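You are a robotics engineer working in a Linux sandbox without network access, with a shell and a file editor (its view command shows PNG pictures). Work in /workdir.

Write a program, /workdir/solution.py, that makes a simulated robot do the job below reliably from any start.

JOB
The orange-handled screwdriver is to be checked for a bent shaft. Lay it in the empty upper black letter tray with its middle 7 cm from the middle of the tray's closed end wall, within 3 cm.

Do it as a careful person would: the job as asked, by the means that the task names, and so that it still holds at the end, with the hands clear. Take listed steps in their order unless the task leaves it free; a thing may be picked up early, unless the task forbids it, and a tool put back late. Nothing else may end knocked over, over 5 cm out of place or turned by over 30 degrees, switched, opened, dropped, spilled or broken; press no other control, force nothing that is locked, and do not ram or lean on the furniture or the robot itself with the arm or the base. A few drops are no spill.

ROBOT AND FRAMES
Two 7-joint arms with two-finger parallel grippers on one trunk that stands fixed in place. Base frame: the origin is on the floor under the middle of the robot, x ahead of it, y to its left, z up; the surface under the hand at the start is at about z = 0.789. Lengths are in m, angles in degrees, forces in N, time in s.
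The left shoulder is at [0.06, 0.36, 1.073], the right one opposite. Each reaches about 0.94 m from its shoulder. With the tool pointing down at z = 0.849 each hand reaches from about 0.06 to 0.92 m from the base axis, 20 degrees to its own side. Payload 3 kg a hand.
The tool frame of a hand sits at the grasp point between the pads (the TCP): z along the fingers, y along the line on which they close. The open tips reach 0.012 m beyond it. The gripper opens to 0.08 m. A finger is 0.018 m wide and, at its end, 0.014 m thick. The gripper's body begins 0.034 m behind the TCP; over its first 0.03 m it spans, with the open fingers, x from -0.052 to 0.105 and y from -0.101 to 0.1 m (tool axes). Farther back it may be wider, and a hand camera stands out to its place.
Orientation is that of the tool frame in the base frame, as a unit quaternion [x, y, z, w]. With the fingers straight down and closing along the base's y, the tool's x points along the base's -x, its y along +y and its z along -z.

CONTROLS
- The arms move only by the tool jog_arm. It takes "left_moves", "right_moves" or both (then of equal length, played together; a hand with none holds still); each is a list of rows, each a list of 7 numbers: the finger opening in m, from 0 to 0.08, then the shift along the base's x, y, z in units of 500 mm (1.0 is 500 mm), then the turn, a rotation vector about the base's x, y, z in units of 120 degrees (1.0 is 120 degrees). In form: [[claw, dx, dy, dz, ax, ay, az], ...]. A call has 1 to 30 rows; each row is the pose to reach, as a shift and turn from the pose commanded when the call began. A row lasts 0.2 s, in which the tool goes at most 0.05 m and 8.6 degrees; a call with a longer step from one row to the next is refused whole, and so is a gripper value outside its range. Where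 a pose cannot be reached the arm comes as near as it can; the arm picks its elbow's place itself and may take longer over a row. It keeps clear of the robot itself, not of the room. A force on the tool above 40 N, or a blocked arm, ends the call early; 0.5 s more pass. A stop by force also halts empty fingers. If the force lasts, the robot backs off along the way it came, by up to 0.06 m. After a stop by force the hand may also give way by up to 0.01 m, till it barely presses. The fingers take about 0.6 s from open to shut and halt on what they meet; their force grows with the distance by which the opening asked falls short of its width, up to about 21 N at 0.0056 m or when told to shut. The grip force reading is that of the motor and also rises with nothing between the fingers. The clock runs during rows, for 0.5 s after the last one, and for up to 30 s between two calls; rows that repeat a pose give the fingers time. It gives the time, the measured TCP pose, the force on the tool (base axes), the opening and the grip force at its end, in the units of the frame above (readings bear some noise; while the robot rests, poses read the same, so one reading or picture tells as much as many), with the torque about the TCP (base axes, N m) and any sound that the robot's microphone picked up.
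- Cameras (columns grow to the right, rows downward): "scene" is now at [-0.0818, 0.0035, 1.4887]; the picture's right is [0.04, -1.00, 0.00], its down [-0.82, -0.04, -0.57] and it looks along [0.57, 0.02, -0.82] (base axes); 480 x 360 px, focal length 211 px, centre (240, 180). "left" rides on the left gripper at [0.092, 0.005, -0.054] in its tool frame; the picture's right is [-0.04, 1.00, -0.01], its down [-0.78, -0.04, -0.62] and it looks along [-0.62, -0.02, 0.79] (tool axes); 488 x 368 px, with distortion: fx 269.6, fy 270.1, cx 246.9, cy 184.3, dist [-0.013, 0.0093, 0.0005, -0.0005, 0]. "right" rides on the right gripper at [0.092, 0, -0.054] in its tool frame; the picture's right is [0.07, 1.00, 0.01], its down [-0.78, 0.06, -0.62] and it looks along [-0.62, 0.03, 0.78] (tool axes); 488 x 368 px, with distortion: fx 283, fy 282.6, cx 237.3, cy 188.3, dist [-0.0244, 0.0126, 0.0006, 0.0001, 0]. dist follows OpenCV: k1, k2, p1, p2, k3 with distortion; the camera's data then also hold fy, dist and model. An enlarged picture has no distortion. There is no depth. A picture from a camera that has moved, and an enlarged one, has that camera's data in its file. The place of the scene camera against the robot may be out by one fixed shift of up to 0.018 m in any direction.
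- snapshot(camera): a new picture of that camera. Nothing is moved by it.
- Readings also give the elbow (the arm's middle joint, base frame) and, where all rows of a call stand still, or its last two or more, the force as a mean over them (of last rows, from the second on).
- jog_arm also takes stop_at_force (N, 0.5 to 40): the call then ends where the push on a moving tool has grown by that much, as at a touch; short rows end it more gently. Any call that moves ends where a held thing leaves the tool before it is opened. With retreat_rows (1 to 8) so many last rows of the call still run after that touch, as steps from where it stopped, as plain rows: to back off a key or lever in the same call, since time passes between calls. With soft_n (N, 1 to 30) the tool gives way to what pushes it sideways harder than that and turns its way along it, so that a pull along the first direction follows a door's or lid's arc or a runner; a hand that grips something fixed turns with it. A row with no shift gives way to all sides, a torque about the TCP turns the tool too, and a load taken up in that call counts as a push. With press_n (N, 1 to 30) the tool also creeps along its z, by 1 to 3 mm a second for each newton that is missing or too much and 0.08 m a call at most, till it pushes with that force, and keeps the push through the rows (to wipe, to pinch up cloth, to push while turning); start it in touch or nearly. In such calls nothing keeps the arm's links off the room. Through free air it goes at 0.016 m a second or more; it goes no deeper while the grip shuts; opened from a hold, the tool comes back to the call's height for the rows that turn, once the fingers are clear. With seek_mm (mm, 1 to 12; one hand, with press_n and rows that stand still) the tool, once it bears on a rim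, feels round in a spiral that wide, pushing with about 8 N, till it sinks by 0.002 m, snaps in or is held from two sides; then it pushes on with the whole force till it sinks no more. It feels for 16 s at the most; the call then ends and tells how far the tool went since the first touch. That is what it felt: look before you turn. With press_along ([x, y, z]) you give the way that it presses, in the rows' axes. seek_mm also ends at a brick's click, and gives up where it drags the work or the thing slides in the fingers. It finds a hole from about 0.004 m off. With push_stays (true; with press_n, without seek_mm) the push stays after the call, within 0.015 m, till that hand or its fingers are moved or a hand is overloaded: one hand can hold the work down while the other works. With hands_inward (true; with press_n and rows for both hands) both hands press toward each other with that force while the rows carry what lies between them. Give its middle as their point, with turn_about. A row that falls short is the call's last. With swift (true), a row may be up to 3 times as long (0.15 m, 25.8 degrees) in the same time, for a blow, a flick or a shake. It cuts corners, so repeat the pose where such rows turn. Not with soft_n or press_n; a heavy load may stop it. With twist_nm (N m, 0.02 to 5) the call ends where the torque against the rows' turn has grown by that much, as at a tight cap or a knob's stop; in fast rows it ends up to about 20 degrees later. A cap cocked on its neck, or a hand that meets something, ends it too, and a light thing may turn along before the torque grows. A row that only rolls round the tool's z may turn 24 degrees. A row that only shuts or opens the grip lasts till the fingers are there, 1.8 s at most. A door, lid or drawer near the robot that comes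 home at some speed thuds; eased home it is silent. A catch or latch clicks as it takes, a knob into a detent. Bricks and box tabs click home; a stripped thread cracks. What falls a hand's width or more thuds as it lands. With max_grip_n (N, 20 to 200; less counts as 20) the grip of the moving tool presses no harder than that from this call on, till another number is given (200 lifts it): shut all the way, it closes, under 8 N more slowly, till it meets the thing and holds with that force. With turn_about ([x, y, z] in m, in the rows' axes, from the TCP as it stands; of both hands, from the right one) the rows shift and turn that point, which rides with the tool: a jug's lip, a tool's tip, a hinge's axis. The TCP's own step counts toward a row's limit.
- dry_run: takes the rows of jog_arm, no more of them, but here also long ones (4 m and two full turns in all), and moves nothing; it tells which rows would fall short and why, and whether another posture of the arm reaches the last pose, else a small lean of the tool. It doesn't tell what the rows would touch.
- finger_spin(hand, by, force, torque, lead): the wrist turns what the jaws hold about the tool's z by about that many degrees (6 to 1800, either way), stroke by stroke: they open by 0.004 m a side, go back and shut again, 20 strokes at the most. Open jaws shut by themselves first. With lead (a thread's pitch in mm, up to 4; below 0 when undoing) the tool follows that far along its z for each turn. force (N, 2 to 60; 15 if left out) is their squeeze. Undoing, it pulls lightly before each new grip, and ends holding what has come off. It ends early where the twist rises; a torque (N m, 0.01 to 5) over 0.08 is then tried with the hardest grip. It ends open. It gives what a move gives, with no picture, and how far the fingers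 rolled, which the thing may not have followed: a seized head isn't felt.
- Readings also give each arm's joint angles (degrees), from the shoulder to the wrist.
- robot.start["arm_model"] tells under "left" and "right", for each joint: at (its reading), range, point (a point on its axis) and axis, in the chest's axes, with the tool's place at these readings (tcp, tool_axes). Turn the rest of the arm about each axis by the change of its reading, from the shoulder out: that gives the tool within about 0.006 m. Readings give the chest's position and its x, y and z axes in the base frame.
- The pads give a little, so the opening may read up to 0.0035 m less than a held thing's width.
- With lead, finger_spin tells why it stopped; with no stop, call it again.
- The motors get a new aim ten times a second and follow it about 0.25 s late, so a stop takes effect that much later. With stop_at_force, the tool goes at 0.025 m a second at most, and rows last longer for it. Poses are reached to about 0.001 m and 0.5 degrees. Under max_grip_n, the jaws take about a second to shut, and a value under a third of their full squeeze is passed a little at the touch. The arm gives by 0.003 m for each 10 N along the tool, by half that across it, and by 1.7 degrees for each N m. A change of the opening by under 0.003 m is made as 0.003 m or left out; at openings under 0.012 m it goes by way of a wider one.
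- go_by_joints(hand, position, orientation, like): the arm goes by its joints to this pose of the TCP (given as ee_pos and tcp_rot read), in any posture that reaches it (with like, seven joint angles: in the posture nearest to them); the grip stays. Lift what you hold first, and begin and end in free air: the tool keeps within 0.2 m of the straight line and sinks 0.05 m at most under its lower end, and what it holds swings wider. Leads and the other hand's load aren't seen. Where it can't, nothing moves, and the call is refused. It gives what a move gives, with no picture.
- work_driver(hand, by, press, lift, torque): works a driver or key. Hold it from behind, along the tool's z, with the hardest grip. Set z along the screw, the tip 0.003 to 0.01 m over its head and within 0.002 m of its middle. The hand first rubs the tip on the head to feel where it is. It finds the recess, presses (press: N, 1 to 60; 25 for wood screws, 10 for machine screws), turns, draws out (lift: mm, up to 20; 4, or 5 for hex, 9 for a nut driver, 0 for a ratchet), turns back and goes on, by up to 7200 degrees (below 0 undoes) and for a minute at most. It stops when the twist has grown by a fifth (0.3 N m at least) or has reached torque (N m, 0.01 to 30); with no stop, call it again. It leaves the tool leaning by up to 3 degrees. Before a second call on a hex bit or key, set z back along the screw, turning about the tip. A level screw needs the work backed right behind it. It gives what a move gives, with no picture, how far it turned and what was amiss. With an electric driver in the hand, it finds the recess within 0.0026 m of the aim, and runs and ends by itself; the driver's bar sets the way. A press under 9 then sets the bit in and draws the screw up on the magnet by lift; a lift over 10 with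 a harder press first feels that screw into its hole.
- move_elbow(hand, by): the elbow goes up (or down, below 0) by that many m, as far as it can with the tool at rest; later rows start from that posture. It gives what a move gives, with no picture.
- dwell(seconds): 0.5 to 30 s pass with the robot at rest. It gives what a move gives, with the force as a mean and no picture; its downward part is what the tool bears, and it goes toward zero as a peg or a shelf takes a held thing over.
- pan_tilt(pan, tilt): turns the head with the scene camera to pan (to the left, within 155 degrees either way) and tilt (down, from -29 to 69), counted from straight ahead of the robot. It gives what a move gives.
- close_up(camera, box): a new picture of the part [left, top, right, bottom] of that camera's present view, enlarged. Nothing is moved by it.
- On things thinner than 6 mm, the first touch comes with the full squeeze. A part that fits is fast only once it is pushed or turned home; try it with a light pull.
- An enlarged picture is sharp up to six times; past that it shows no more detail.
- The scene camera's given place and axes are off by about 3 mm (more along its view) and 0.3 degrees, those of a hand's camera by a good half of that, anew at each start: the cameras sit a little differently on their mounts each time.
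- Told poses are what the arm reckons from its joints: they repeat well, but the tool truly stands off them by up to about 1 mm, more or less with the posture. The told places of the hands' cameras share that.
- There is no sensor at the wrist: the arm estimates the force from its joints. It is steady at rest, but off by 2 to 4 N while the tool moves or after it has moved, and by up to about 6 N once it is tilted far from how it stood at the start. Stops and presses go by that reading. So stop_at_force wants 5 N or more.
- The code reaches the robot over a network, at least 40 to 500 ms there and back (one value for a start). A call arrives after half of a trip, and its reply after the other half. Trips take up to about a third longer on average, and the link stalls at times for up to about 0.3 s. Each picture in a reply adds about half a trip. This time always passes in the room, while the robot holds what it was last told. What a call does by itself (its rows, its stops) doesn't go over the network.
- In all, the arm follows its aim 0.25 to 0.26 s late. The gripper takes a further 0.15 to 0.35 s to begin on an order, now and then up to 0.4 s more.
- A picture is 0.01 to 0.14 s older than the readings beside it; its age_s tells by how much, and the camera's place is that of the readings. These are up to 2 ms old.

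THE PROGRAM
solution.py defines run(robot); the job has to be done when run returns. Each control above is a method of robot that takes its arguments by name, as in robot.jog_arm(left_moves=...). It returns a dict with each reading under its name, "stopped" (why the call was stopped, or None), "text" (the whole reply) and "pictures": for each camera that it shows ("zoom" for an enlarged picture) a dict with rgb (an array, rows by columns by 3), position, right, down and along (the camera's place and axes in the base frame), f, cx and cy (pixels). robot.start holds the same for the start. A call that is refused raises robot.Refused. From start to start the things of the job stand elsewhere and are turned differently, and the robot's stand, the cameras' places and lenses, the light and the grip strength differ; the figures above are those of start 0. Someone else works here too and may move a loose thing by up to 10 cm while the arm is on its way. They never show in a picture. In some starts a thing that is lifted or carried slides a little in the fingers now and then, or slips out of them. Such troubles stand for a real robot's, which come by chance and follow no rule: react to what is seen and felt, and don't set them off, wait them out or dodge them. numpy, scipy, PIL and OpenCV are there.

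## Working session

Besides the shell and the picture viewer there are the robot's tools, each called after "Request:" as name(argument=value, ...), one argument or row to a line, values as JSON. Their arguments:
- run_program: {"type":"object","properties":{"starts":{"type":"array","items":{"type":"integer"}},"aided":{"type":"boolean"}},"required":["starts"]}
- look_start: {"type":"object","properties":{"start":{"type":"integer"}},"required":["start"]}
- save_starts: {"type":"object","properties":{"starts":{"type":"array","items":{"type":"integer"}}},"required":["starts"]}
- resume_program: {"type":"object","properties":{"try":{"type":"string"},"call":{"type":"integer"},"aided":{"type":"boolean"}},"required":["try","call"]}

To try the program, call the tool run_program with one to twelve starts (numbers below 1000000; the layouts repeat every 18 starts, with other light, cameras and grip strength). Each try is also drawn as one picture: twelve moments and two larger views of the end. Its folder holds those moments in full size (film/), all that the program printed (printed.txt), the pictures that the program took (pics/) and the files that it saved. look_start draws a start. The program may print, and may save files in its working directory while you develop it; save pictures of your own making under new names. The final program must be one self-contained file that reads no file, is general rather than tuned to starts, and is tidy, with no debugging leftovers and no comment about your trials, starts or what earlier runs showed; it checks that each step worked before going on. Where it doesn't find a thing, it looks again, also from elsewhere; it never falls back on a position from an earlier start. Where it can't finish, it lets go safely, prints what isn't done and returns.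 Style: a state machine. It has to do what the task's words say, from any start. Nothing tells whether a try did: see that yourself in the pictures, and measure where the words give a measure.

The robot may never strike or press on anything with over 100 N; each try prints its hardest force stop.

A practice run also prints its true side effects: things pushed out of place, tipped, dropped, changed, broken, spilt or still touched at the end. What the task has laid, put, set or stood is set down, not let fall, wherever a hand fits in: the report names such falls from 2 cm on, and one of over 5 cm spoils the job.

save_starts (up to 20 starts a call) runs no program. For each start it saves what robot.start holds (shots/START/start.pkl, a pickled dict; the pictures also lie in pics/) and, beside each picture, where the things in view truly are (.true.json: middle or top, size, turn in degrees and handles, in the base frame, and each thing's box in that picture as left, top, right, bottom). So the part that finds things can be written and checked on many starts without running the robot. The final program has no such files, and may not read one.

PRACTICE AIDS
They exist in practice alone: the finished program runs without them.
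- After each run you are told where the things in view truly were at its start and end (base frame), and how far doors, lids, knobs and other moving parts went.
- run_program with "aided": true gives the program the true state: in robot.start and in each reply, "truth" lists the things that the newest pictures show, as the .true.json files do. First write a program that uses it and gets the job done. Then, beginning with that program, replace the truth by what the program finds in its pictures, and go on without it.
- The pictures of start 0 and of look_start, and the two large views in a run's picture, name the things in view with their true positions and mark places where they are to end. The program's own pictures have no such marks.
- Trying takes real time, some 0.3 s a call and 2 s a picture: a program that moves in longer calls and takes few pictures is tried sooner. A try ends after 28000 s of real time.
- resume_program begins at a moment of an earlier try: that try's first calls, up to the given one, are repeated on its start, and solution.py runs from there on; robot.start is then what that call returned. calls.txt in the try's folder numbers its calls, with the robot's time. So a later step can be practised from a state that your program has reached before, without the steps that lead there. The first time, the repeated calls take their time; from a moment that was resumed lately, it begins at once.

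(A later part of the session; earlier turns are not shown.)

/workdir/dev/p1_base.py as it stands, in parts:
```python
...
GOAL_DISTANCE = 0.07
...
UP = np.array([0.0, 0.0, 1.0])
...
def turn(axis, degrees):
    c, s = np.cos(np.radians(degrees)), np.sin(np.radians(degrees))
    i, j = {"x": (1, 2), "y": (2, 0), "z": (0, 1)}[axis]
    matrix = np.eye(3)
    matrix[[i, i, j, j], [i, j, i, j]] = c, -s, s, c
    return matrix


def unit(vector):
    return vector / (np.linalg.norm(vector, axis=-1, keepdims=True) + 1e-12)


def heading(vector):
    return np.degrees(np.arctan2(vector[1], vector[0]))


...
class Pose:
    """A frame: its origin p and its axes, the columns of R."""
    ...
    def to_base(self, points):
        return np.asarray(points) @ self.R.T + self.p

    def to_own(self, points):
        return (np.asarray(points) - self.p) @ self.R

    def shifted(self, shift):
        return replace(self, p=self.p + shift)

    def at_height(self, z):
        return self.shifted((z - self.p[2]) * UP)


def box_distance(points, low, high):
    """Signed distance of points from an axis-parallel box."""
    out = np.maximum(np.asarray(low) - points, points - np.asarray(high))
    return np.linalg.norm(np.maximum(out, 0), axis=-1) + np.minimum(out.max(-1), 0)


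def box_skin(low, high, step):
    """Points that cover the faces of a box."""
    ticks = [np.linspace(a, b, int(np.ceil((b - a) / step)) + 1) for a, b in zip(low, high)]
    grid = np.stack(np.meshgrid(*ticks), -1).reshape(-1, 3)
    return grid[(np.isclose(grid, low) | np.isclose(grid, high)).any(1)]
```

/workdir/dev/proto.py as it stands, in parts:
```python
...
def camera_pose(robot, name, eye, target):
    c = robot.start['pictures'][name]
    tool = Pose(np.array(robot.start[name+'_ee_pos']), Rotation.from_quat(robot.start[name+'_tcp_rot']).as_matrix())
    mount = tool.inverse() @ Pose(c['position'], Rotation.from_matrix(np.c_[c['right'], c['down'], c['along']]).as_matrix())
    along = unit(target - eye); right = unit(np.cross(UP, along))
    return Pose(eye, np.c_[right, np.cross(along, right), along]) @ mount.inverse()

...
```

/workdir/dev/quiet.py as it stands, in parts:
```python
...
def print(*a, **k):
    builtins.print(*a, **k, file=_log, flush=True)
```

View /workdir/dev/a.png

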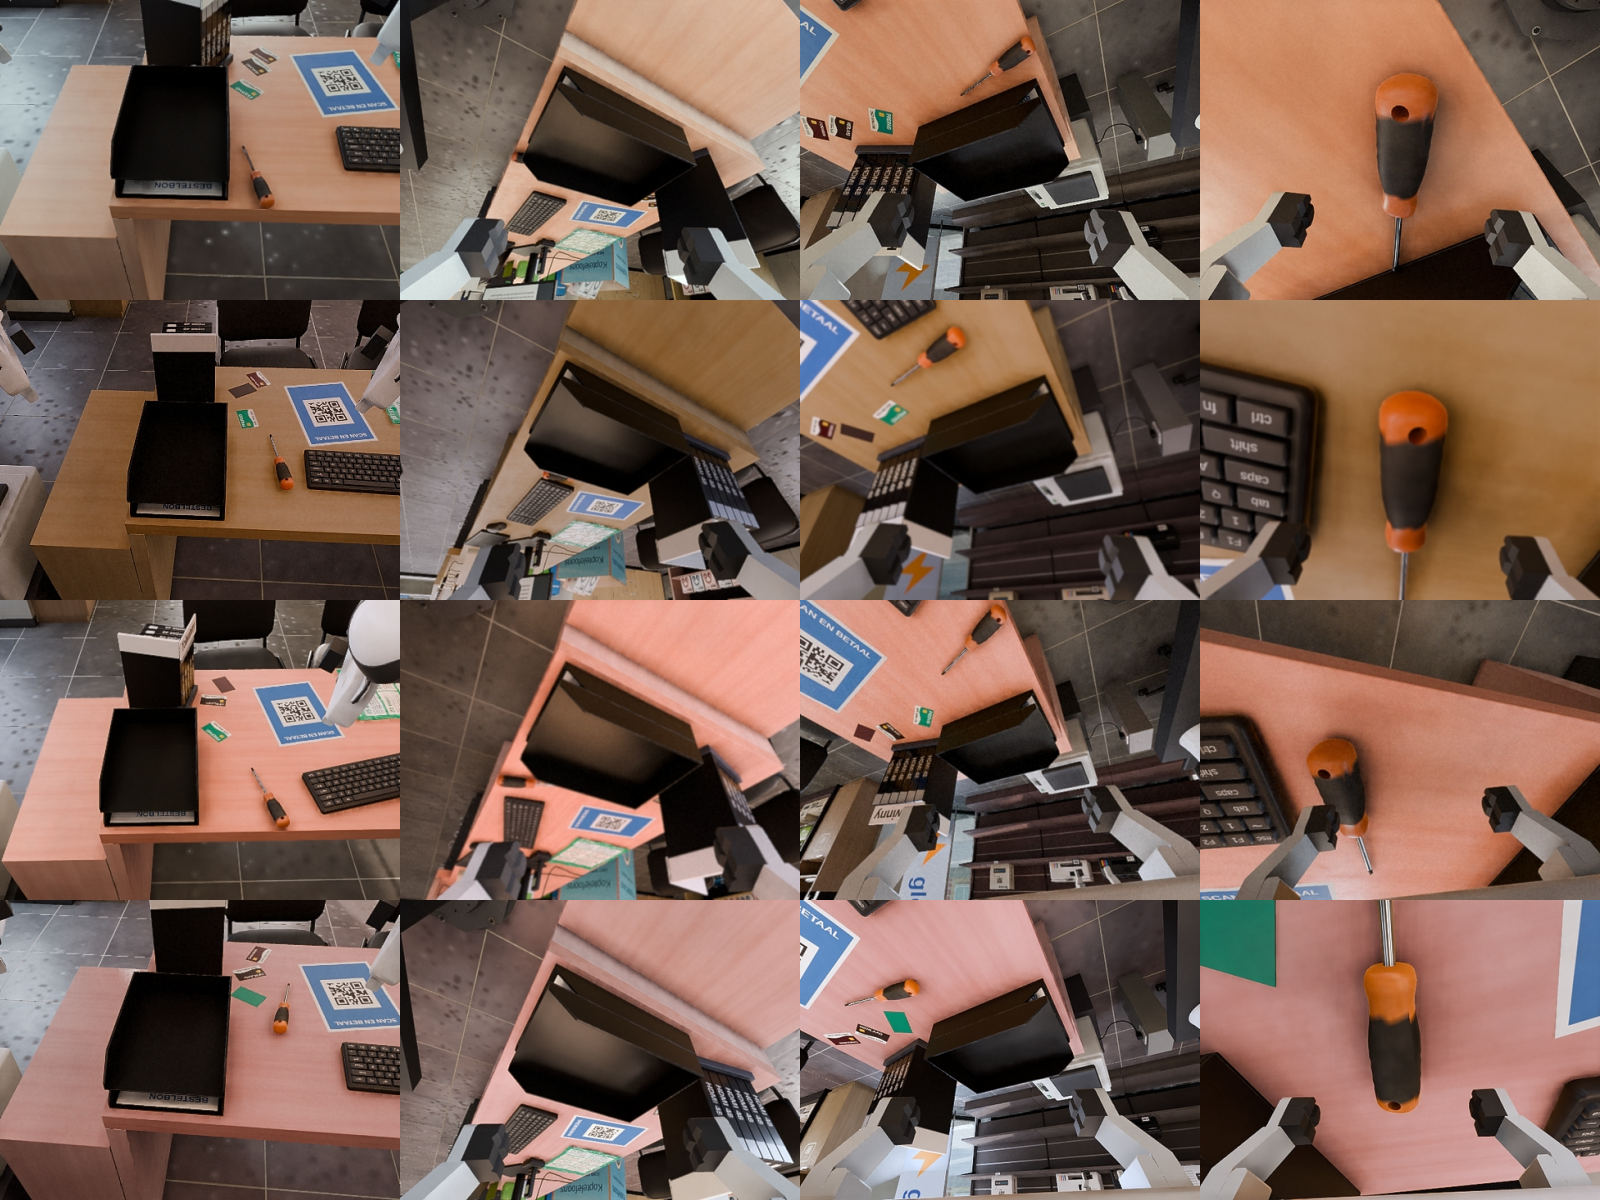

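```bash
cd /workdir && cat > dev/p2_things.py <<'E'

# ---------------------------------------------------------------- the things and the hand

@dataclass
class Thing(Pose):
    """A thing whose shape is known in proportions of its length; pose and length are measured."""
    length: float

    def at(self, proportions):
        return self.to_base(np.asarray(proportions) * self.length)

    def varied(self, change):
        """The thing shifted (0:3) and turned (3:6) in its own axes and scaled (6)."""
        return replace(self, p=self.to_base(change[:3]), length=self.length * (1 + change[6]),
                       R=self.R @ Rotation.from_rotvec(change[3:6]).as_matrix())


class Trays(Thing):
    """The two stacked letter trays: the origin is on the desk under their middle, x points to the closed end."""
    HALF_WIDTH, INNER_HALF_WIDTH, INNER_END = 0.3685, 0.35, 0.485
    STOREY, FLOOR, RIM = 0.1875, 0.197, 0.375
    SIDE_WALL = np.array([[-0.5, 0, 0], [0.5, 0, 0], [0.5, 0, STOREY], [-0.355, 0, STOREY], [-0.5, 0, 0.075]])

    @property
    def desk_z(self):
        return self.p[2]

    @property
    def floor_z(self):
        return self.desk_z + self.FLOOR * self.length

    @property
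    def rim_z(self):
        return self.desk_z + self.RIM * self.length

    @property
    def goal(self):
        return self.at([self.INNER_END, 0, self.FLOOR]) - GOAL_DISTANCE * self.R[:, 0]

    def covers(self, point):
        x, y, _ = self.to_own(point) / self.length
        return abs(x) < 0.5 and abs(y) < self.HALF_WIDTH

    def plates(self):
        """Floors and walls as polygons, in proportions."""
        for level in (0, self.STOREY):
            left, right = (self.SIDE_WALL + [0, y, level] for y in (self.HALF_WIDTH, -self.HALF_WIDTH))
            yield from (left, right, np.vstack([left[[0, 1]], right[[1, 0]]]), np.vstack([left[[1, 2]], right[[2, 1]]]))

    def contour(self, eye):
        """Points that may lie on the outline, in proportions, and the outline's direction at each."""
        points, directions = [], []
        for plate in self.plates():
            for a, b in zip(plate, np.roll(plate, 1, 0)):
                if len(plate) == 5 or a[1] != b[1]:
                    along = np.linspace(a, b, int(np.linalg.norm(b - a) / 0.025) + 2)[1:-1]
                    points.append(along)
                    directions.append(np.tile(unit(b - a), (len(along), 1)))
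        return np.vstack(points), np.vstack(directions)

    def wall_distance(self, points):
        """Least distance from the walls, and from the space behind the closed end, where a tall display stands."""
        own = self.to_own(points) / self.length
        own[:, 1] = abs(own[:, 1])
        boxes = [((-0.5, self.INNER_HALF_WIDTH, -1), (0.5, self.HALF_WIDTH, self.RIM)),
                 ((self.INNER_END, -1, -1), (0.5, self.HALF_WIDTH, self.RIM)),
                 ((0.57, -1, -1), (1.5, 0.35, 1.0)), ((0.72, -1, -1), (1.5, 0.41, 1.0)),
                 ((0.95, -1, -1), (1.5, 0.5, 1.0))]
        return self.length * min(box_distance(own, *box).min() for box in boxes)

    def ground_distance(self, points):
        """Least distance from the desk and the upper tray's floor."""
        own = self.to_own(points) / self.length
        stack = box_distance(own, (-0.5, -self.HALF_WIDTH, -1), (0.5, self.HALF_WIDTH, self.FLOOR))
        return self.length * min(own[:, 2].min(), stack.min())


class Driver(Thing):
    """The screwdriver: the origin is its middle, x points to the tip."""
    PROFILE = np.array([[-0.5, 0.0], [-0.497, 0.026], [-0.486, 0.053], [-0.472, 0.068], [-0.453, 0.078],
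                        [-0.36, 0.079], [-0.265, 0.078], [-0.17, 0.07], [-0.125, 0.061], [-0.09, 0.058],
                        [-0.026, 0.064], [-0.002, 0.058], [0.011, 0.04], [0.016, 0.014], [0.48, 0.014],
                        [0.497, 0.005], [0.5, 0.0]])
    CAP, GRIP, COLLAR = -0.455, -0.26, -0.05
    USUAL_LENGTH = 0.2

    @property
    def radius(self):
        return 0.075 * self.length

    @property
    def handle(self):
        return self.at([self.GRIP, 0, 0])

    def rings(self, stations):
        angles = np.radians(np.arange(0, 360, 22.5))
        radii = np.interp(stations, *self.PROFILE.T)[:, None]
        return np.stack([stations[:, None] + 0 * angles, radii * np.cos(angles), radii * np.sin(angles)], -1)

    def skin(self):
        return self.at(self.rings(np.linspace(-0.5, 0.5, 73)).reshape(-1, 3))

    def plates(self):
        """Convex slices, in proportions."""
        rings = self.rings(self.PROFILE[:, 0])
        return np.concatenate([rings[1:], rings[:-1]], 1)

    def contour(self, eye):
        """Points where rays from the eye graze the surface, in proportions, and the outline's direction at each."""
        eye = self.to_own(eye) / self.length
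        points, normals = [], []
        for a, b in zip(self.PROFILE, self.PROFILE[1:]):
            spacing = 0.03 if a[1] == b[1] else 0.01
            x, r = np.linspace(a, b, 2 * int(np.linalg.norm(b - a) / spacing) + 5)[1::2].T
            slope = (b[1] - a[1]) / (b[0] - a[0])
            cosine = (r - slope * (x - eye[0])) / np.hypot(eye[1], eye[2])
            grazed = abs(cosine) < 1
            for side in (1, -1):
                angle = np.arctan2(eye[2], eye[1]) + side * np.arccos(cosine[grazed])
                points.append(np.c_[x[grazed], r[grazed] * np.cos(angle), r[grazed] * np.sin(angle)])
                normals.append(np.c_[np.full_like(angle, -slope), np.cos(angle), np.sin(angle)])
        points = np.vstack(points)
        return points, unit(np.cross(np.vstack(normals), points - eye))

    def distance_to(self, other):
        """How far the ends of the handle lie from those of another sighting."""
        ends = [[self.CAP, 0, 0], [self.COLLAR, 0, 0]]
        return np.linalg.norm(self.at(ends) - other.at(ends), axis=1).max()


FULLY_OPEN = 0.08
HAND_PARTS = [
    box_skin((-0.02, -0.102, -0.066), (0.02, 0.102, -0.034), 0.008),
    box_skin((-0.031, -0.102, -0.115), (0.031, 0.102, -0.066), 0.014),
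    box_skin((-0.052, -0.017, -0.08), (-0.03, 0.017, -0.042), 0.01),
    box_skin((-0.025, -0.09, -0.15), (0.025, 0.0, -0.115), 0.02),
    box_skin((-0.042, -0.042, -0.29), (0.042, 0.042, -0.115), 0.025),
    box_skin((-0.013, -0.015, -0.013), (0.013, 0.015, 0.013), 0.008) @ turn("y", -38).T + [0.093, 0, -0.064]]
HAND_BODY = np.vstack(HAND_PARTS)
FINGER = np.vstack([box_skin((-0.009, 0, -0.005), (0.009, 0.014, 0.012), 0.006),
                    box_skin((-0.0105, 0.012, -0.034), (0.0105, 0.026, -0.014), 0.008)])


def fingers(opening):
    """Both fingers as point sets in the tool's frame."""
    finger = FINGER + [0, opening / 2, 0]
    return [finger, finger * [1, -1, 1]]

E
cat > dev/p3_vision.py <<'E'

# ---------------------------------------------------------------- vision

def camera_of(picture):
    axes = Rotation.from_matrix(np.c_[picture["right"], picture["down"], picture["along"]])
    return Pose(np.array(picture["position"], float), axes.as_matrix())


class View:
    """An undistorted picture with its camera; solids (convex point sets) hide parts of it."""

    def __init__(self, name, picture, solids=(), mount_error=np.zeros(3)):
        self.name = name
        self.camera = camera_of(picture) @ Pose(mount_error, np.eye(3))
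        self.f = picture["f"]
        self.centre = np.array([picture["cx"], picture["cy"]]) - 0.5
        self.rgb = cv2.GaussianBlur(np.asarray(picture["rgb"], np.float32), (0, 0), 0.8)
        self.free = 1 - cv2.dilate(self.shadow(solids), np.ones((15, 15), np.uint8))
        red, green, blue = np.moveaxis(self.rgb, -1, 0)
        self.light = np.log(self.rgb.max(-1) + 12)
        self.dark = ramp(self.rgb.max(-1), 115, 60) * ramp(red - blue, 60, 30)
        self.orange = (ramp(green / (red + 1), 0.72, 0.52) * ramp(blue / (red + 1), 0.52, 0.28)
                       * ramp(red, 45, 90) * ramp((green - blue) / (red + 1), 0.02, 0.1))

    def project(self, points, camera_shift=0):
        own = self.camera.to_own(points) - camera_shift
        return self.centre + self.f * own[..., :2] / np.maximum(own[..., 2:], 0.01)

    def on_level(self, pixels, z):
        """Where the rays through these pixels meet a level plane."""
        rays = np.c_[(pixels - self.centre) / self.f, np.ones(len(pixels))] @ self.camera.R.T
        return self.camera.p + rays * (z - self.camera.p[2]) / np.minimum(rays[:, 2:], -0.01)

    def pixels_per_metre(self, points):
        return self.f / np.maximum(self.camera.to_own(points)[..., 2], 0.03)

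    def shadow(self, solids):
        mask = np.zeros(self.rgb.shape[:2], np.float32)
        for solid in solids:
            ahead = solid[self.camera.to_own(solid)[:, 2] > 0.01]
            if len(ahead) > 2:
                hull = cv2.convexHull(np.round(self.project(ahead) * 8).astype(np.int32))
                cv2.fillConvexPoly(mask, hull, 1, shift=3)
        return mask

    @staticmethod
    def sample(image, pixels):
        """The image's values at these pixels; 0 outside it."""
        if image.ndim == 3:
            return np.stack([View.sample(channel, pixels) for channel in np.moveaxis(image, -1, 0)], -1)
        return ndimage.map_coordinates(image, [pixels[..., 1], pixels[..., 0]], order=1)


def ramp(values, zero, one):
    return np.clip((values - zero) / (one - zero), 0, 1)


def outline(thing, view):
    """The thing's visible outline: its points in proportions, their pixels and outward normals."""
    points, directions = thing.contour(view.camera.p)
    pixels = view.project(thing.at(points))
    normals = unit(view.project(thing.at(points + 1e-4 * directions)) - pixels)[:, ::-1] * [1, -1]
    mask = view.shadow(thing.at(plate) for plate in thing.plates())
    ahead, behind = (sum(view.sample(mask, pixels + way * k * normals) for k in (1, 2)) for way in (1, -1))
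    normals[ahead > behind] *= -1
    seen = (view.sample(mask, pixels + 2 * normals) < 0.2) & (view.sample(view.free, pixels) > 0.99)
    return points[seen], pixels[seen], normals[seen]


def match_edges(thing, view, reach):
    """Seeks an edge within reach (m) of each outline point. Gives points, normals, edge pixels and outline size."""
    points, pixels, normals = outline(thing, view)
    if not len(points):
        return points, normals, pixels, 0
    span = np.maximum(reach * view.pixels_per_metre(thing.at(points)), 2.5)[:, None]
    steps = np.arange(-int(span.max()) - 2, int(span.max()) + 2.1, 0.5)
    probes = pixels[:, None] + steps[:, None] * normals[:, None]
    rise = np.gradient(view.sample(view.rgb, probes), 0.5, axis=1)
    strength = np.maximum(rise.mean(-1), 0) if isinstance(thing, Trays) else np.sqrt((rise ** 2).mean(-1))
    strength = ndimage.gaussian_filter1d(strength, 1.2, axis=1)
    strength *= ndimage.minimum_filter1d(view.sample(view.free, probes), 11, axis=1) > 0.99
    peaks = strength * (strength == ndimage.maximum_filter1d(strength, 3, axis=1)) * (abs(steps) <= span)
    best = (peaks * np.exp(-(steps / span) ** 2)).argmax(1)
    found = np.flatnonzero(peaks[np.arange(len(best)), best] > 2.5)
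    before, top, after = (strength[found, best[found] + k] for k in (-1, 0, 1))
    offset = steps[best[found]] + 0.25 * (after - before) / (2 * top - before - after + 1e-6)
    return points[found], normals[found], pixels[found] + offset[:, None] * normals[found], len(points)


def fit_outline(guess, views, spread, reaches, mount_spread=None):
    """Fits a thing's outline to the edges in the views.

    spread tells how far each of the changes of Thing.varied is expected to go (0 holds it), mount_spread the
    same for the places of the cameras. Gives the thing, the share of its outline that lies on an edge, and each
    camera's shift.
    """
    names = list(mount_spread or {})
    spread = np.r_[spread, np.repeat([mount_spread[name] for name in names], 3)]
    loose = np.flatnonzero(spread)

    def unpack(x):
        change = np.zeros(len(spread))
        change[loose] = x * spread[loose]
        return guess.varied(change), dict(zip(names, change[7:].reshape(-1, 3)))

    def misses(x):
        thing, shifts = unpack(x)
        parts = []
        for view, (points, normals, edges, _) in zip(views, matches):
            off = ((view.project(thing.at(points), shifts.get(view.name, 0)) - edges) * normals).sum(1)
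            parts.append(off / np.hypot(0.6, 0.0007 * view.pixels_per_metre(guess.at(points))))
        return np.concatenate(parts)

    def residuals(x, soft):
        miss = misses(x)
        return np.r_[0.4 * soft * np.sign(miss) * np.sqrt(np.log1p((miss / soft) ** 2)), x]

    x = np.zeros(len(loose))
    for reach in reaches:
        matches = [match_edges(unpack(x)[0].shifted(-view.camera.R @ unpack(x)[1].get(view.name, np.zeros(3))), view, reach)
                   for view in views]
        x = optimize.least_squares(residuals, x, args=(max(1.0, reach / 0.004),), max_nfev=12).x
    thing, shifts = unpack(x)
    return thing, (abs(misses(x)) < 2.5).sum() / max(30, sum(match[3] for match in matches)), shifts


def spot_trays(view, desk_z):
    """The trays as one picture shows them if the desk is at desk_z, or None."""
    along, across = np.linspace(-0.33, 0.42, 6), np.linspace(-0.28, 0.28, 5)
    inside = ([(x, y, Trays.RIM) for x in along for y in (-0.32, 0, 0.32)]
              + [(x, y, z) for y in across for x, z in ((0.44, Trays.RIM), (-0.44, Trays.FLOOR))])
    around = [(x, y) for x in along for y in (-0.43, 0.43)] + [(x, y) for y in across for x in (-0.56, 0.58)]
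    places = np.mgrid[0.3:1.0:0.015, -0.6:0.6:0.015].reshape(2, -1).T
    places = np.c_[places, np.full(len(places), desk_z)]
    places = places[view.sample(ndimage.minimum_filter(view.dark, 9), view.project(places + 0.09 * UP)) > 0.8]
    if not len(places):
        return None
    guesses = []
    for yaw, length in itertools.product(range(-32, 33, 8), (0.27, 0.3, 0.33, 0.36)):
        model = Trays(np.zeros(3), turn("z", yaw), length)

        def light(points):
            return view.sample(view.light, view.project(places[:, None] + model.at(points)))

        within = light(inside)
        beyond = np.maximum(*(light([(x, y, z) for x, y in around]) for z in (0, Trays.RIM)))
        score = np.where(within.min(1) > 0, beyond.mean(1) - 1.5 * within.mean(1), -np.inf)
        guesses.append((score.max(), model.shifted(places[score.argmax()])))
    guesses.sort(key=lambda guess: -guess[0])
    fits = [fit_outline(guess, [view], [0.03, 0.03, 0, 0, 0, 0.2, 0.1], (0.025, 0.012, 0.006))
            for _, guess in guesses[:4]]
    trays, share, _ = max(fits, key=lambda fit: fit[1])
    return trays if share > 0.55 else None


def measure_trays(rough, views):
    """Settles the trays' distance from the first view's camera, and all else, by the other views."""
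    eye = views[0].camera.p
    spread = [0.03, 0.03, 0.03, 0, 0, 0.1, 0.06]
    mounts = {view.name: 0.012 if view.name == "scene" else 0.002 for view in views}
    guesses = [Trays(eye + k * (rough.p - eye), rough.R, k * rough.length) for k in np.arange(0.86, 1.15, 0.035)]
    fits = [fit_outline(guess, views, spread, (0.03, 0.018, 0.01, 0.005), mounts) for guess in guesses]
    return max(fits, key=lambda fit: fit[1])


def driver_likeness(view, middles, axes, length):
    """How much the picture looks like the screwdriver at each of these places: 1 is a perfect likeness."""
    sides = unit(np.cross(axes, middles - view.camera.p))

    def look(image, stations, offsets):
        x, y = np.array(list(itertools.product(stations, offsets))).T
        pixels = view.project(middles[:, None] + length * (x[:, None] * axes[:, None] + y[:, None] * sides[:, None]))
        free = view.sample(view.free, pixels)
        return view.sample(image, pixels) * free, free

    def mean(image, stations, offsets):
        values, free = look(image, stations, offsets)
        return values.sum(1) / np.maximum(free.sum(1), 1)

    grip = np.linspace(-0.33, -0.19, 4)
    cap = mean(view.orange, (-0.48, -0.46), (-0.035, 0, 0.035)) - mean(view.orange, (-0.5, -0.44), (-0.11, 0.11))
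    collar = mean(view.orange, (-0.06, -0.03, 0), (-0.03, 0, 0.03)) - mean(view.orange, (-0.08, 0), (-0.1, 0.1))
    dark = mean(view.dark, grip, (-0.045, 0, 0.045))
    set_off = dark - mean(view.dark, grip, (-0.115, 0.115))
    shaft = np.linspace(0.12, 0.42, 7)
    left, right = (look(view.light, shaft, (side,))[0] for side in (-0.05, 0.05))
    line = [np.minimum(abs(on - left), abs(on - right)) - 0.5 * abs(left - right)
            for on in (look(view.light, shaft, (side,))[0] for side in (-0.024, -0.012, 0, 0.012, 0.024))]
    line = ramp(np.max(line, 0), 0.1, 0.5).mean(1)
    return (2 * np.minimum(np.minimum(cap, collar), dark) + 0.5 * (cap + collar + dark + set_off) + line) / 5


def resting(driver, trays):
    """The screwdriver lying level on whatever is under its handle."""
    z = (trays.floor_z if trays.covers(driver.handle) else trays.desk_z) + driver.radius
    return replace(driver, R=turn("z", heading(driver.R[:, 0]))).at_height(z)


def spot_driver(view, trays, length=None):
    """The screwdriver, lying on the desk or in the upper tray, as one picture shows it, or None."""
    size = np.clip(0.005 * view.pixels_per_metre(view.on_level(view.centre[None], trays.desk_z))[0], 1, 8)
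    blobs = ndimage.gaussian_filter(view.orange, size) - ndimage.gaussian_filter(view.orange, 4 * size)
    peaks = np.argwhere((blobs == ndimage.maximum_filter(blobs, int(3 * size))) & (blobs * view.free > 0.08))
    peaks = peaks[np.argsort(-blobs[tuple(peaks.T)])[:25], ::-1]
    yaws = np.arange(0, 360, 3)
    axes = np.array([turn("z", yaw)[:, 0] for yaw in yaws])
    usual = length or Driver.USUAL_LENGTH
    guesses = []
    for level in (trays.desk_z, trays.floor_z):
        for anchor in view.on_level(peaks, level + 0.075 * usual):
            for station, scale in itertools.product((Driver.CAP, Driver.COLLAR), (0.9, 1, 1.1)):
                middles = anchor - station * scale * usual * axes
                score = driver_likeness(view, middles, axes, scale * usual)
                guess = Driver(middles[score.argmax()], turn("z", yaws[score.argmax()]), scale * usual)
                if trays.covers(guess.handle) == (level == trays.floor_z) and not behind_trays(guess, view, trays):
                    guesses.append((score.max(), guess))
    best, tried = None, []
    for score, guess in sorted(guesses, key=lambda guess: -guess[0]):
        if score < 0.25 or len(tried) == 4:
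            break
        if any(guess.distance_to(other) < 0.008 for other in tried):
            continue
        tried.append(guess)
        driver, share, _ = fit_outline(guess, [view], [0.01, 0.01, 0, 0, 0, 0.15, 0.08], (0.009, 0.005, 0.003))
        likeness = driver_likeness(view, driver.p[None], driver.R[:, :1].T, driver.length)[0]
        DEBUG.append((round(score, 2), round(likeness, 2), round(share, 2), driver))
        if likeness > 0.35 and share > 0.3 and (not best or likeness + share > best[0]):
            best = (likeness + share, driver)
    return best and best[1]


def behind_trays(driver, view, trays):
    """Whether the trays would hide a handle that lay there."""
    return trays.ground_distance(np.linspace(driver.handle, view.camera.p, 60)) < 0

DEBUG = []
E
cat > dev/tv.py <<'E'
import pickle,glob,sys,time,os
exec(''.join(open(f'/workdir/dev/{n}.py').read() for n in ('p1_base','p2_things','p3_vision')))
np.set_printoptions(suppress=True,linewidth=200,legacy='1.25')
def mk(p,err={}):
    r=p['reading'];sol=[]
    for h in('left','right'):
        t=Pose(np.array(r[h+'_ee_pos']),Rotation.from_quat(r[h+'_tcp_rot']).as_matrix())
        sol+=[t.to_base(x) for x in fingers(r[h+'_grip_width'])+(HAND_PARTS if h!=p['camera'] else HAND_PARTS[:1])]
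    return View(p['camera'],p,sol,err.get(p['camera'],np.zeros(3)))
def tru(p):
    a,b=p['truth']['cross screwdriver'],p['truth']['upper letter tray']
    return (Trays(np.array([*b['centre'][:2], b['foot_top_z'][0] - b['size'][2]]), turn('z', b['yaw']), b['size'][0]),
            Driver(np.array(a['centre']), turn('z', heading(np.array(a['centre'])-a['handles'][0])), a['size'][0]))
def err(a,b): return 'None' if a is None else '%s yaw %.1f L %.1f'%(((a.p-b.p)*1000).round(1),heading(b.R.T@a.R[:,0]),1000*(a.length-b.length))
def draw(v,*things):
    im=cv2.resize(v.rgb[:,:,::-1].astype('u1'),None,fx=1.3,fy=1.3)
    for t,c in zip(things,[(0,255,0),(255,0,255),(255,255,0)]):
        if t is not None:
            for u in outline(t,v)[1]: cv2.circle(im,tuple(((u+.5)*1.3).astype(int).tolist()),1,c,-1)
    return cv2.resize(im,(624,468))
def sheet(ims,n=3):
    while len(ims)%n: ims.append(0*ims[0])
    cv2.imwrite('/workdir/dev/a.png',np.vstack([np.hstack(ims[i:i+n]) for i in range(0,len(ims),n)]))
E
cat > dev/t1.py <<'E'
exec(open('/workdir/dev/tv.py').read())
for d in sorted(glob.glob('runs/00[56]*/pics.pkl')):
    P=pickle.load(open(d,'rb')); g=lambda t:next((p for p in P if p['tag']==t),None)
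    T,D=tru(P[0]); t0=time.process_time()
    v=mk(g('area')); r=spot_trays(v,0.76); t1=time.process_time()
    if r is None: print(d,'none'); continue
    vs=[v,mk(g('l1')),mk(g('r1'))]
    t,sh,s=measure_trays(r,vs); t2=time.process_time()
    print(d[9:-9],err(t,T),'%.2f'%sh,'t %.1f %.1f'%(t1-t0,t2-t1),end=' | ')
    if g('r2'):
        t,sh,s=measure_trays(r,vs+[mk(g('r2'))]); print(err(t,T),'%.2f'%sh,(s['right']*1000).round(1),end=' ')
    _,sh,s=fit_outline(T,vs,[0,0,0,0,0,.01,0],(.02,.01,.005),{k:0.02 for k in s}); print('true',*[(x*1000).round(1) for x in s.values()])
E
python3 dev/t1.py
```

```text
start1 [ 0.6 -1.4 -2.3] yaw -0.3 L -2.8 0.97 t 0.2 1.3 | [-0.7  0.8 -1.7] yaw -0.3 L -2.9 0.94 [1.1 2.1 1.9] true [ 4.8 -0.7  7.9] [-1.2 -0.1 -7.9] [-0.3  4.2 -6.3]
start0 [-1.2 -0.2 -1.2] yaw -0.3 L -0.6 0.98 t 0.2 1.1 | [ 1.2  1.2 -1.4] yaw -0.2 L 0.2 0.94 [-3.   1.2  2.5] true [-2.4  3.8 12.5] [-0.6  1.4 -3.6] [-3.   1.2 -0. ]
start12 [-0.2  6.2 -8.4] yaw -0.8 L 2.4 0.91 t 0.2 1.3 | [ 2.   3.3 -8.5] yaw -0.6 L 2.8 0.89 [-3.3 -0.7 -0.8] true [-9.1 -1.7  7.8] [-3.2  9.5  3.2] [-3.   3.  -4.7]
start14 [-2.   1.2 -2.1] yaw -0.1 L -2.6 0.98 t 0.2 1.2 | [ 0.6  0.7 -2.9] yaw -0.0 L -1.6 0.95 [-2.4  1.5 -0.8] true [-2.6  6.2  6.6] [ 1.   2.3 -3.5] [-2.6  3.4 -7.8]
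start15 [-0.5 -0.3  1.2] yaw -0.3 L -4.1 0.99 t 0.2 1.2 | [0.6 0.3 0.4] yaw -0.2 L -3.6 0.95 [-0.4  0.2 -0.4] true [-9.7  2.3 -1.7] [ 0.6 -0.3 -6.7] [-0.2 -0.  -7.8]
start16 [-1.2 -0.5 -2.7] yaw -0.1 L -3.2 0.98 t 0.2 1.1 | true [ 2.5 15.4  3.6] [ 0.5  3.1 -8.2] [-1.9  3.4 -6.5]
start17 [-0.  -1.5 -2.5] yaw -0.4 L -2.1 0.97 t 0.2 1.1 | [ 1.3  1.4 -2.6] yaw -0.3 L -1.4 0.94 [0.1 0.8 3.2] true [ 0.1 17.4 -5.8] [ 0.9  3.2 -7.9] [ 0.3  2.2 -2.9]
start2 [-3.8 -2.4 -1.2] yaw 0.1 L -5.0 0.97 t 0.2 1.1 | [-2.2 -0.6 -1.4] yaw 0.2 L -4.2 0.93 [-1.   2.2  1.4] true [-2.   6.8 -8.1] [ 3.8  0.7 -8.9] [-3.3  5.1 -7.7]
start3 [-1.4 -1.  -3.4] yaw 0.1 L -2.5 0.98 t 0.2 1.1 | [-0.4  0.4 -3.3] yaw 0.1 L -2.0 0.95 [0.2 1.3 1.2] true [-4.6  5.3  0.6] [ 1.7  2.5 -6.2] [-0.7  4.5 -6.4]
start6 [-1.5  2.4 -2.9] yaw 0.5 L -3.2 0.98 t 0.2 1.1 | true [  7.7   7.5 -11.1] [ 1.4  6.8 -6.5] [-1.3  0.1 -7.4]
start7 [-1.8  1.5 -5.1] yaw -0.3 L -3.0 0.96 t 0.2 1.2 | [ 0.2  1.9 -5. ] yaw -0.1 L -2.1 0.94 [0.1 0.5 0.8] true [-8.8  1.9  5.8] [ 2.1  6.3 -7. ] [ -1.4   3.9 -11.2]
start8 [-0.6 -1.  -0.5] yaw -0.2 L -4.1 0.97 t 0.2 1.2 | [-0.2  0.6  0.1] yaw -0.2 L -3.8 0.96 [0.5 1.  2.6] true [ 0.8 17.5 -4.4] [ 0.6  0.9 -9.2] [-0.6  1.9 -7.5]
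start9 [-0.8 -0.9 -3.3] yaw 0.3 L -3.7 0.98 t 0.2 1.2 | [-0.2  0.6 -3.3] yaw 0.3 L -3.4 0.96 [0.5 1.6 0.3] true [-4.6  4.7  2.8] [ 1.1  2.2 -9.1] [ -0.4   4.8 -11.1]
```

```bash
cd /workdir && cat > dev/t2.py <<'E'
exec(open('/workdir/dev/tv.py').read())
data=[]
for d in sorted(glob.glob('runs/00[56]*/pics.pkl')):
    P=pickle.load(open(d,'rb')); g=lambda t:next((p for p in P if p['tag']==t),None)
    T,D=tru(P[0]); vs=[mk(g(t)) for t in('stray','area','l1','r1','r2','hover','nudge0') if g(t)]
    t,sh,s=fit_outline(T,vs,[.01,.01,.01,0,0,.02,.03],(.02,.01,.005,.004),{'scene':.012,'left':.002,'right':.002})
    M=[(v,match_edges(t.shifted(-v.camera.R@s[v.name]),v,.004)) for v in vs]
    data.append((T,M))
    if 'start12' in d: sheet([draw(v,t.shifted(-v.camera.R@s[v.name]),T) for v in vs[2:5]])
N=['scene','left','right']
def res(x,gl,T,M):
    out=[]; t=T.varied([0,0,0,0,0,x[0]*.005,0])
    for v,(pts,nr,ed,_) in M:
        if not len(pts): continue
        i=N.index(v.name); e=x[1+6*i:7+6*i]
        q=pts*(1+gl[:3]); 
        own=(v.camera.to_own(t.at(q))-e[:3]*np.array([.002,.002,.003])*(1 if i else 5))@Rotation.from_rotvec(e[3:]*(.003 if i else .005)).as_matrix()
        u=v.centre+v.f*own[:,:2]/own[:,2:]
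        m=(((u-ed)*nr).sum(1)-gl[3])/np.hypot(.6,.0005*v.f/own[:,2]); out.append(.5*np.sign(m)*np.sqrt(np.log1p(m*m)))
    return np.r_[np.concatenate(out),x]
G=[]
for T,M in data:
    r=optimize.least_squares(lambda x:res(x[4:],x[:4]*[.01,.01,.01,1],T,M),np.zeros(23))
    G.append(r.x[:4]); print(r.x[:4].round(2),r.x[11:].round(1))
print(np.mean(G,0),np.std(G,0))
E
python3 dev/t2.py
```

```text
[ 0.1   0.08 -1.39  0.23] [-0.3 -0.4 -1.4  0.3 -0.7  1.2  0.4  0.9 -0.4 -0.4 -0.2  0.3]
[ 0.14  0.51 -1.93  0.43] [-0.3  0.2  0.2  0.3 -0.1  0.  -0.6  0.2  1.9  0.3 -0.6 -0.3]
[-0.14  0.26 -3.    0.13] [ 0.4  0.8 -0.1 -0.3  0.7 -0.3  0.   0.4  0.7 -0.1 -1.3  0.5]
[-0.18  0.49 -1.81  0.22] [ 0.4  0.4  0.  -0.   0.2 -0.1 -0.3  1.1 -0.8  0.1 -0.9 -0.3]
[-0.52 -0.27 -2.07  0.07] [ 0.1 -0.3 -0.5  0.6  0.1 -0.4  0.  -1.2 -0.6 -0.8  0.   1.3]
[-0.71 -0.27 -3.92 -0.2 ] [ 0.1  0.2 -0.4  0.  -0.   0.3 -0.6  0.2  0.3 -0.2 -0.1 -0.2]
[ 0.31  0.46 -1.8   0.51] [-0.1  0.8 -1.  -0.   0.4 -0.6  1.   1.2  0.9  0.9 -0.5 -0.5]
[-0.19 -0.1  -1.9   0.23] [ 1.  -0.1 -1.1  0.5  0.6  0.4 -0.6  0.6 -0.3 -1.1 -0.7 -0.4]
[-0.08  0.12 -2.11  0.23] [ 0.5  0.4 -0.4 -0.   0.2  0.3 -0.1  0.9 -0.1 -0.4 -0.1 -0.4]
[-0.34 -0.69 -1.55  0.32] [ 0.2  1.7  0.3 -1.2 -0.   0.8 -0.3 -0.2 -0.   0.3 -0.1 -0.3]
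[-0.56 -0.28 -4.42 -0.08] [ 0.4  1.3  0.3 -0.6  0.5 -0.1  0.3 -0.1  0.1 -0.6 -0.5  0.1]
[-0.46 -0.27 -2.04  0.33] [-0.  -0.  -0.7  0.4  0.2  0.1  0.1 -0.6  0.8 -0.6 -0.  -0.9]
[-0.57 -0.11 -3.35  0.21] [ 0.4  0.2 -0.4  0.2  0.   0.9  0.2  0.5 -0.2 -0.7 -0.1  0.3]
[-0.24636825 -0.00416218 -2.40717727  0.20151986] [0.30038396 0.35133992 0.91584766 0.18457983]
```

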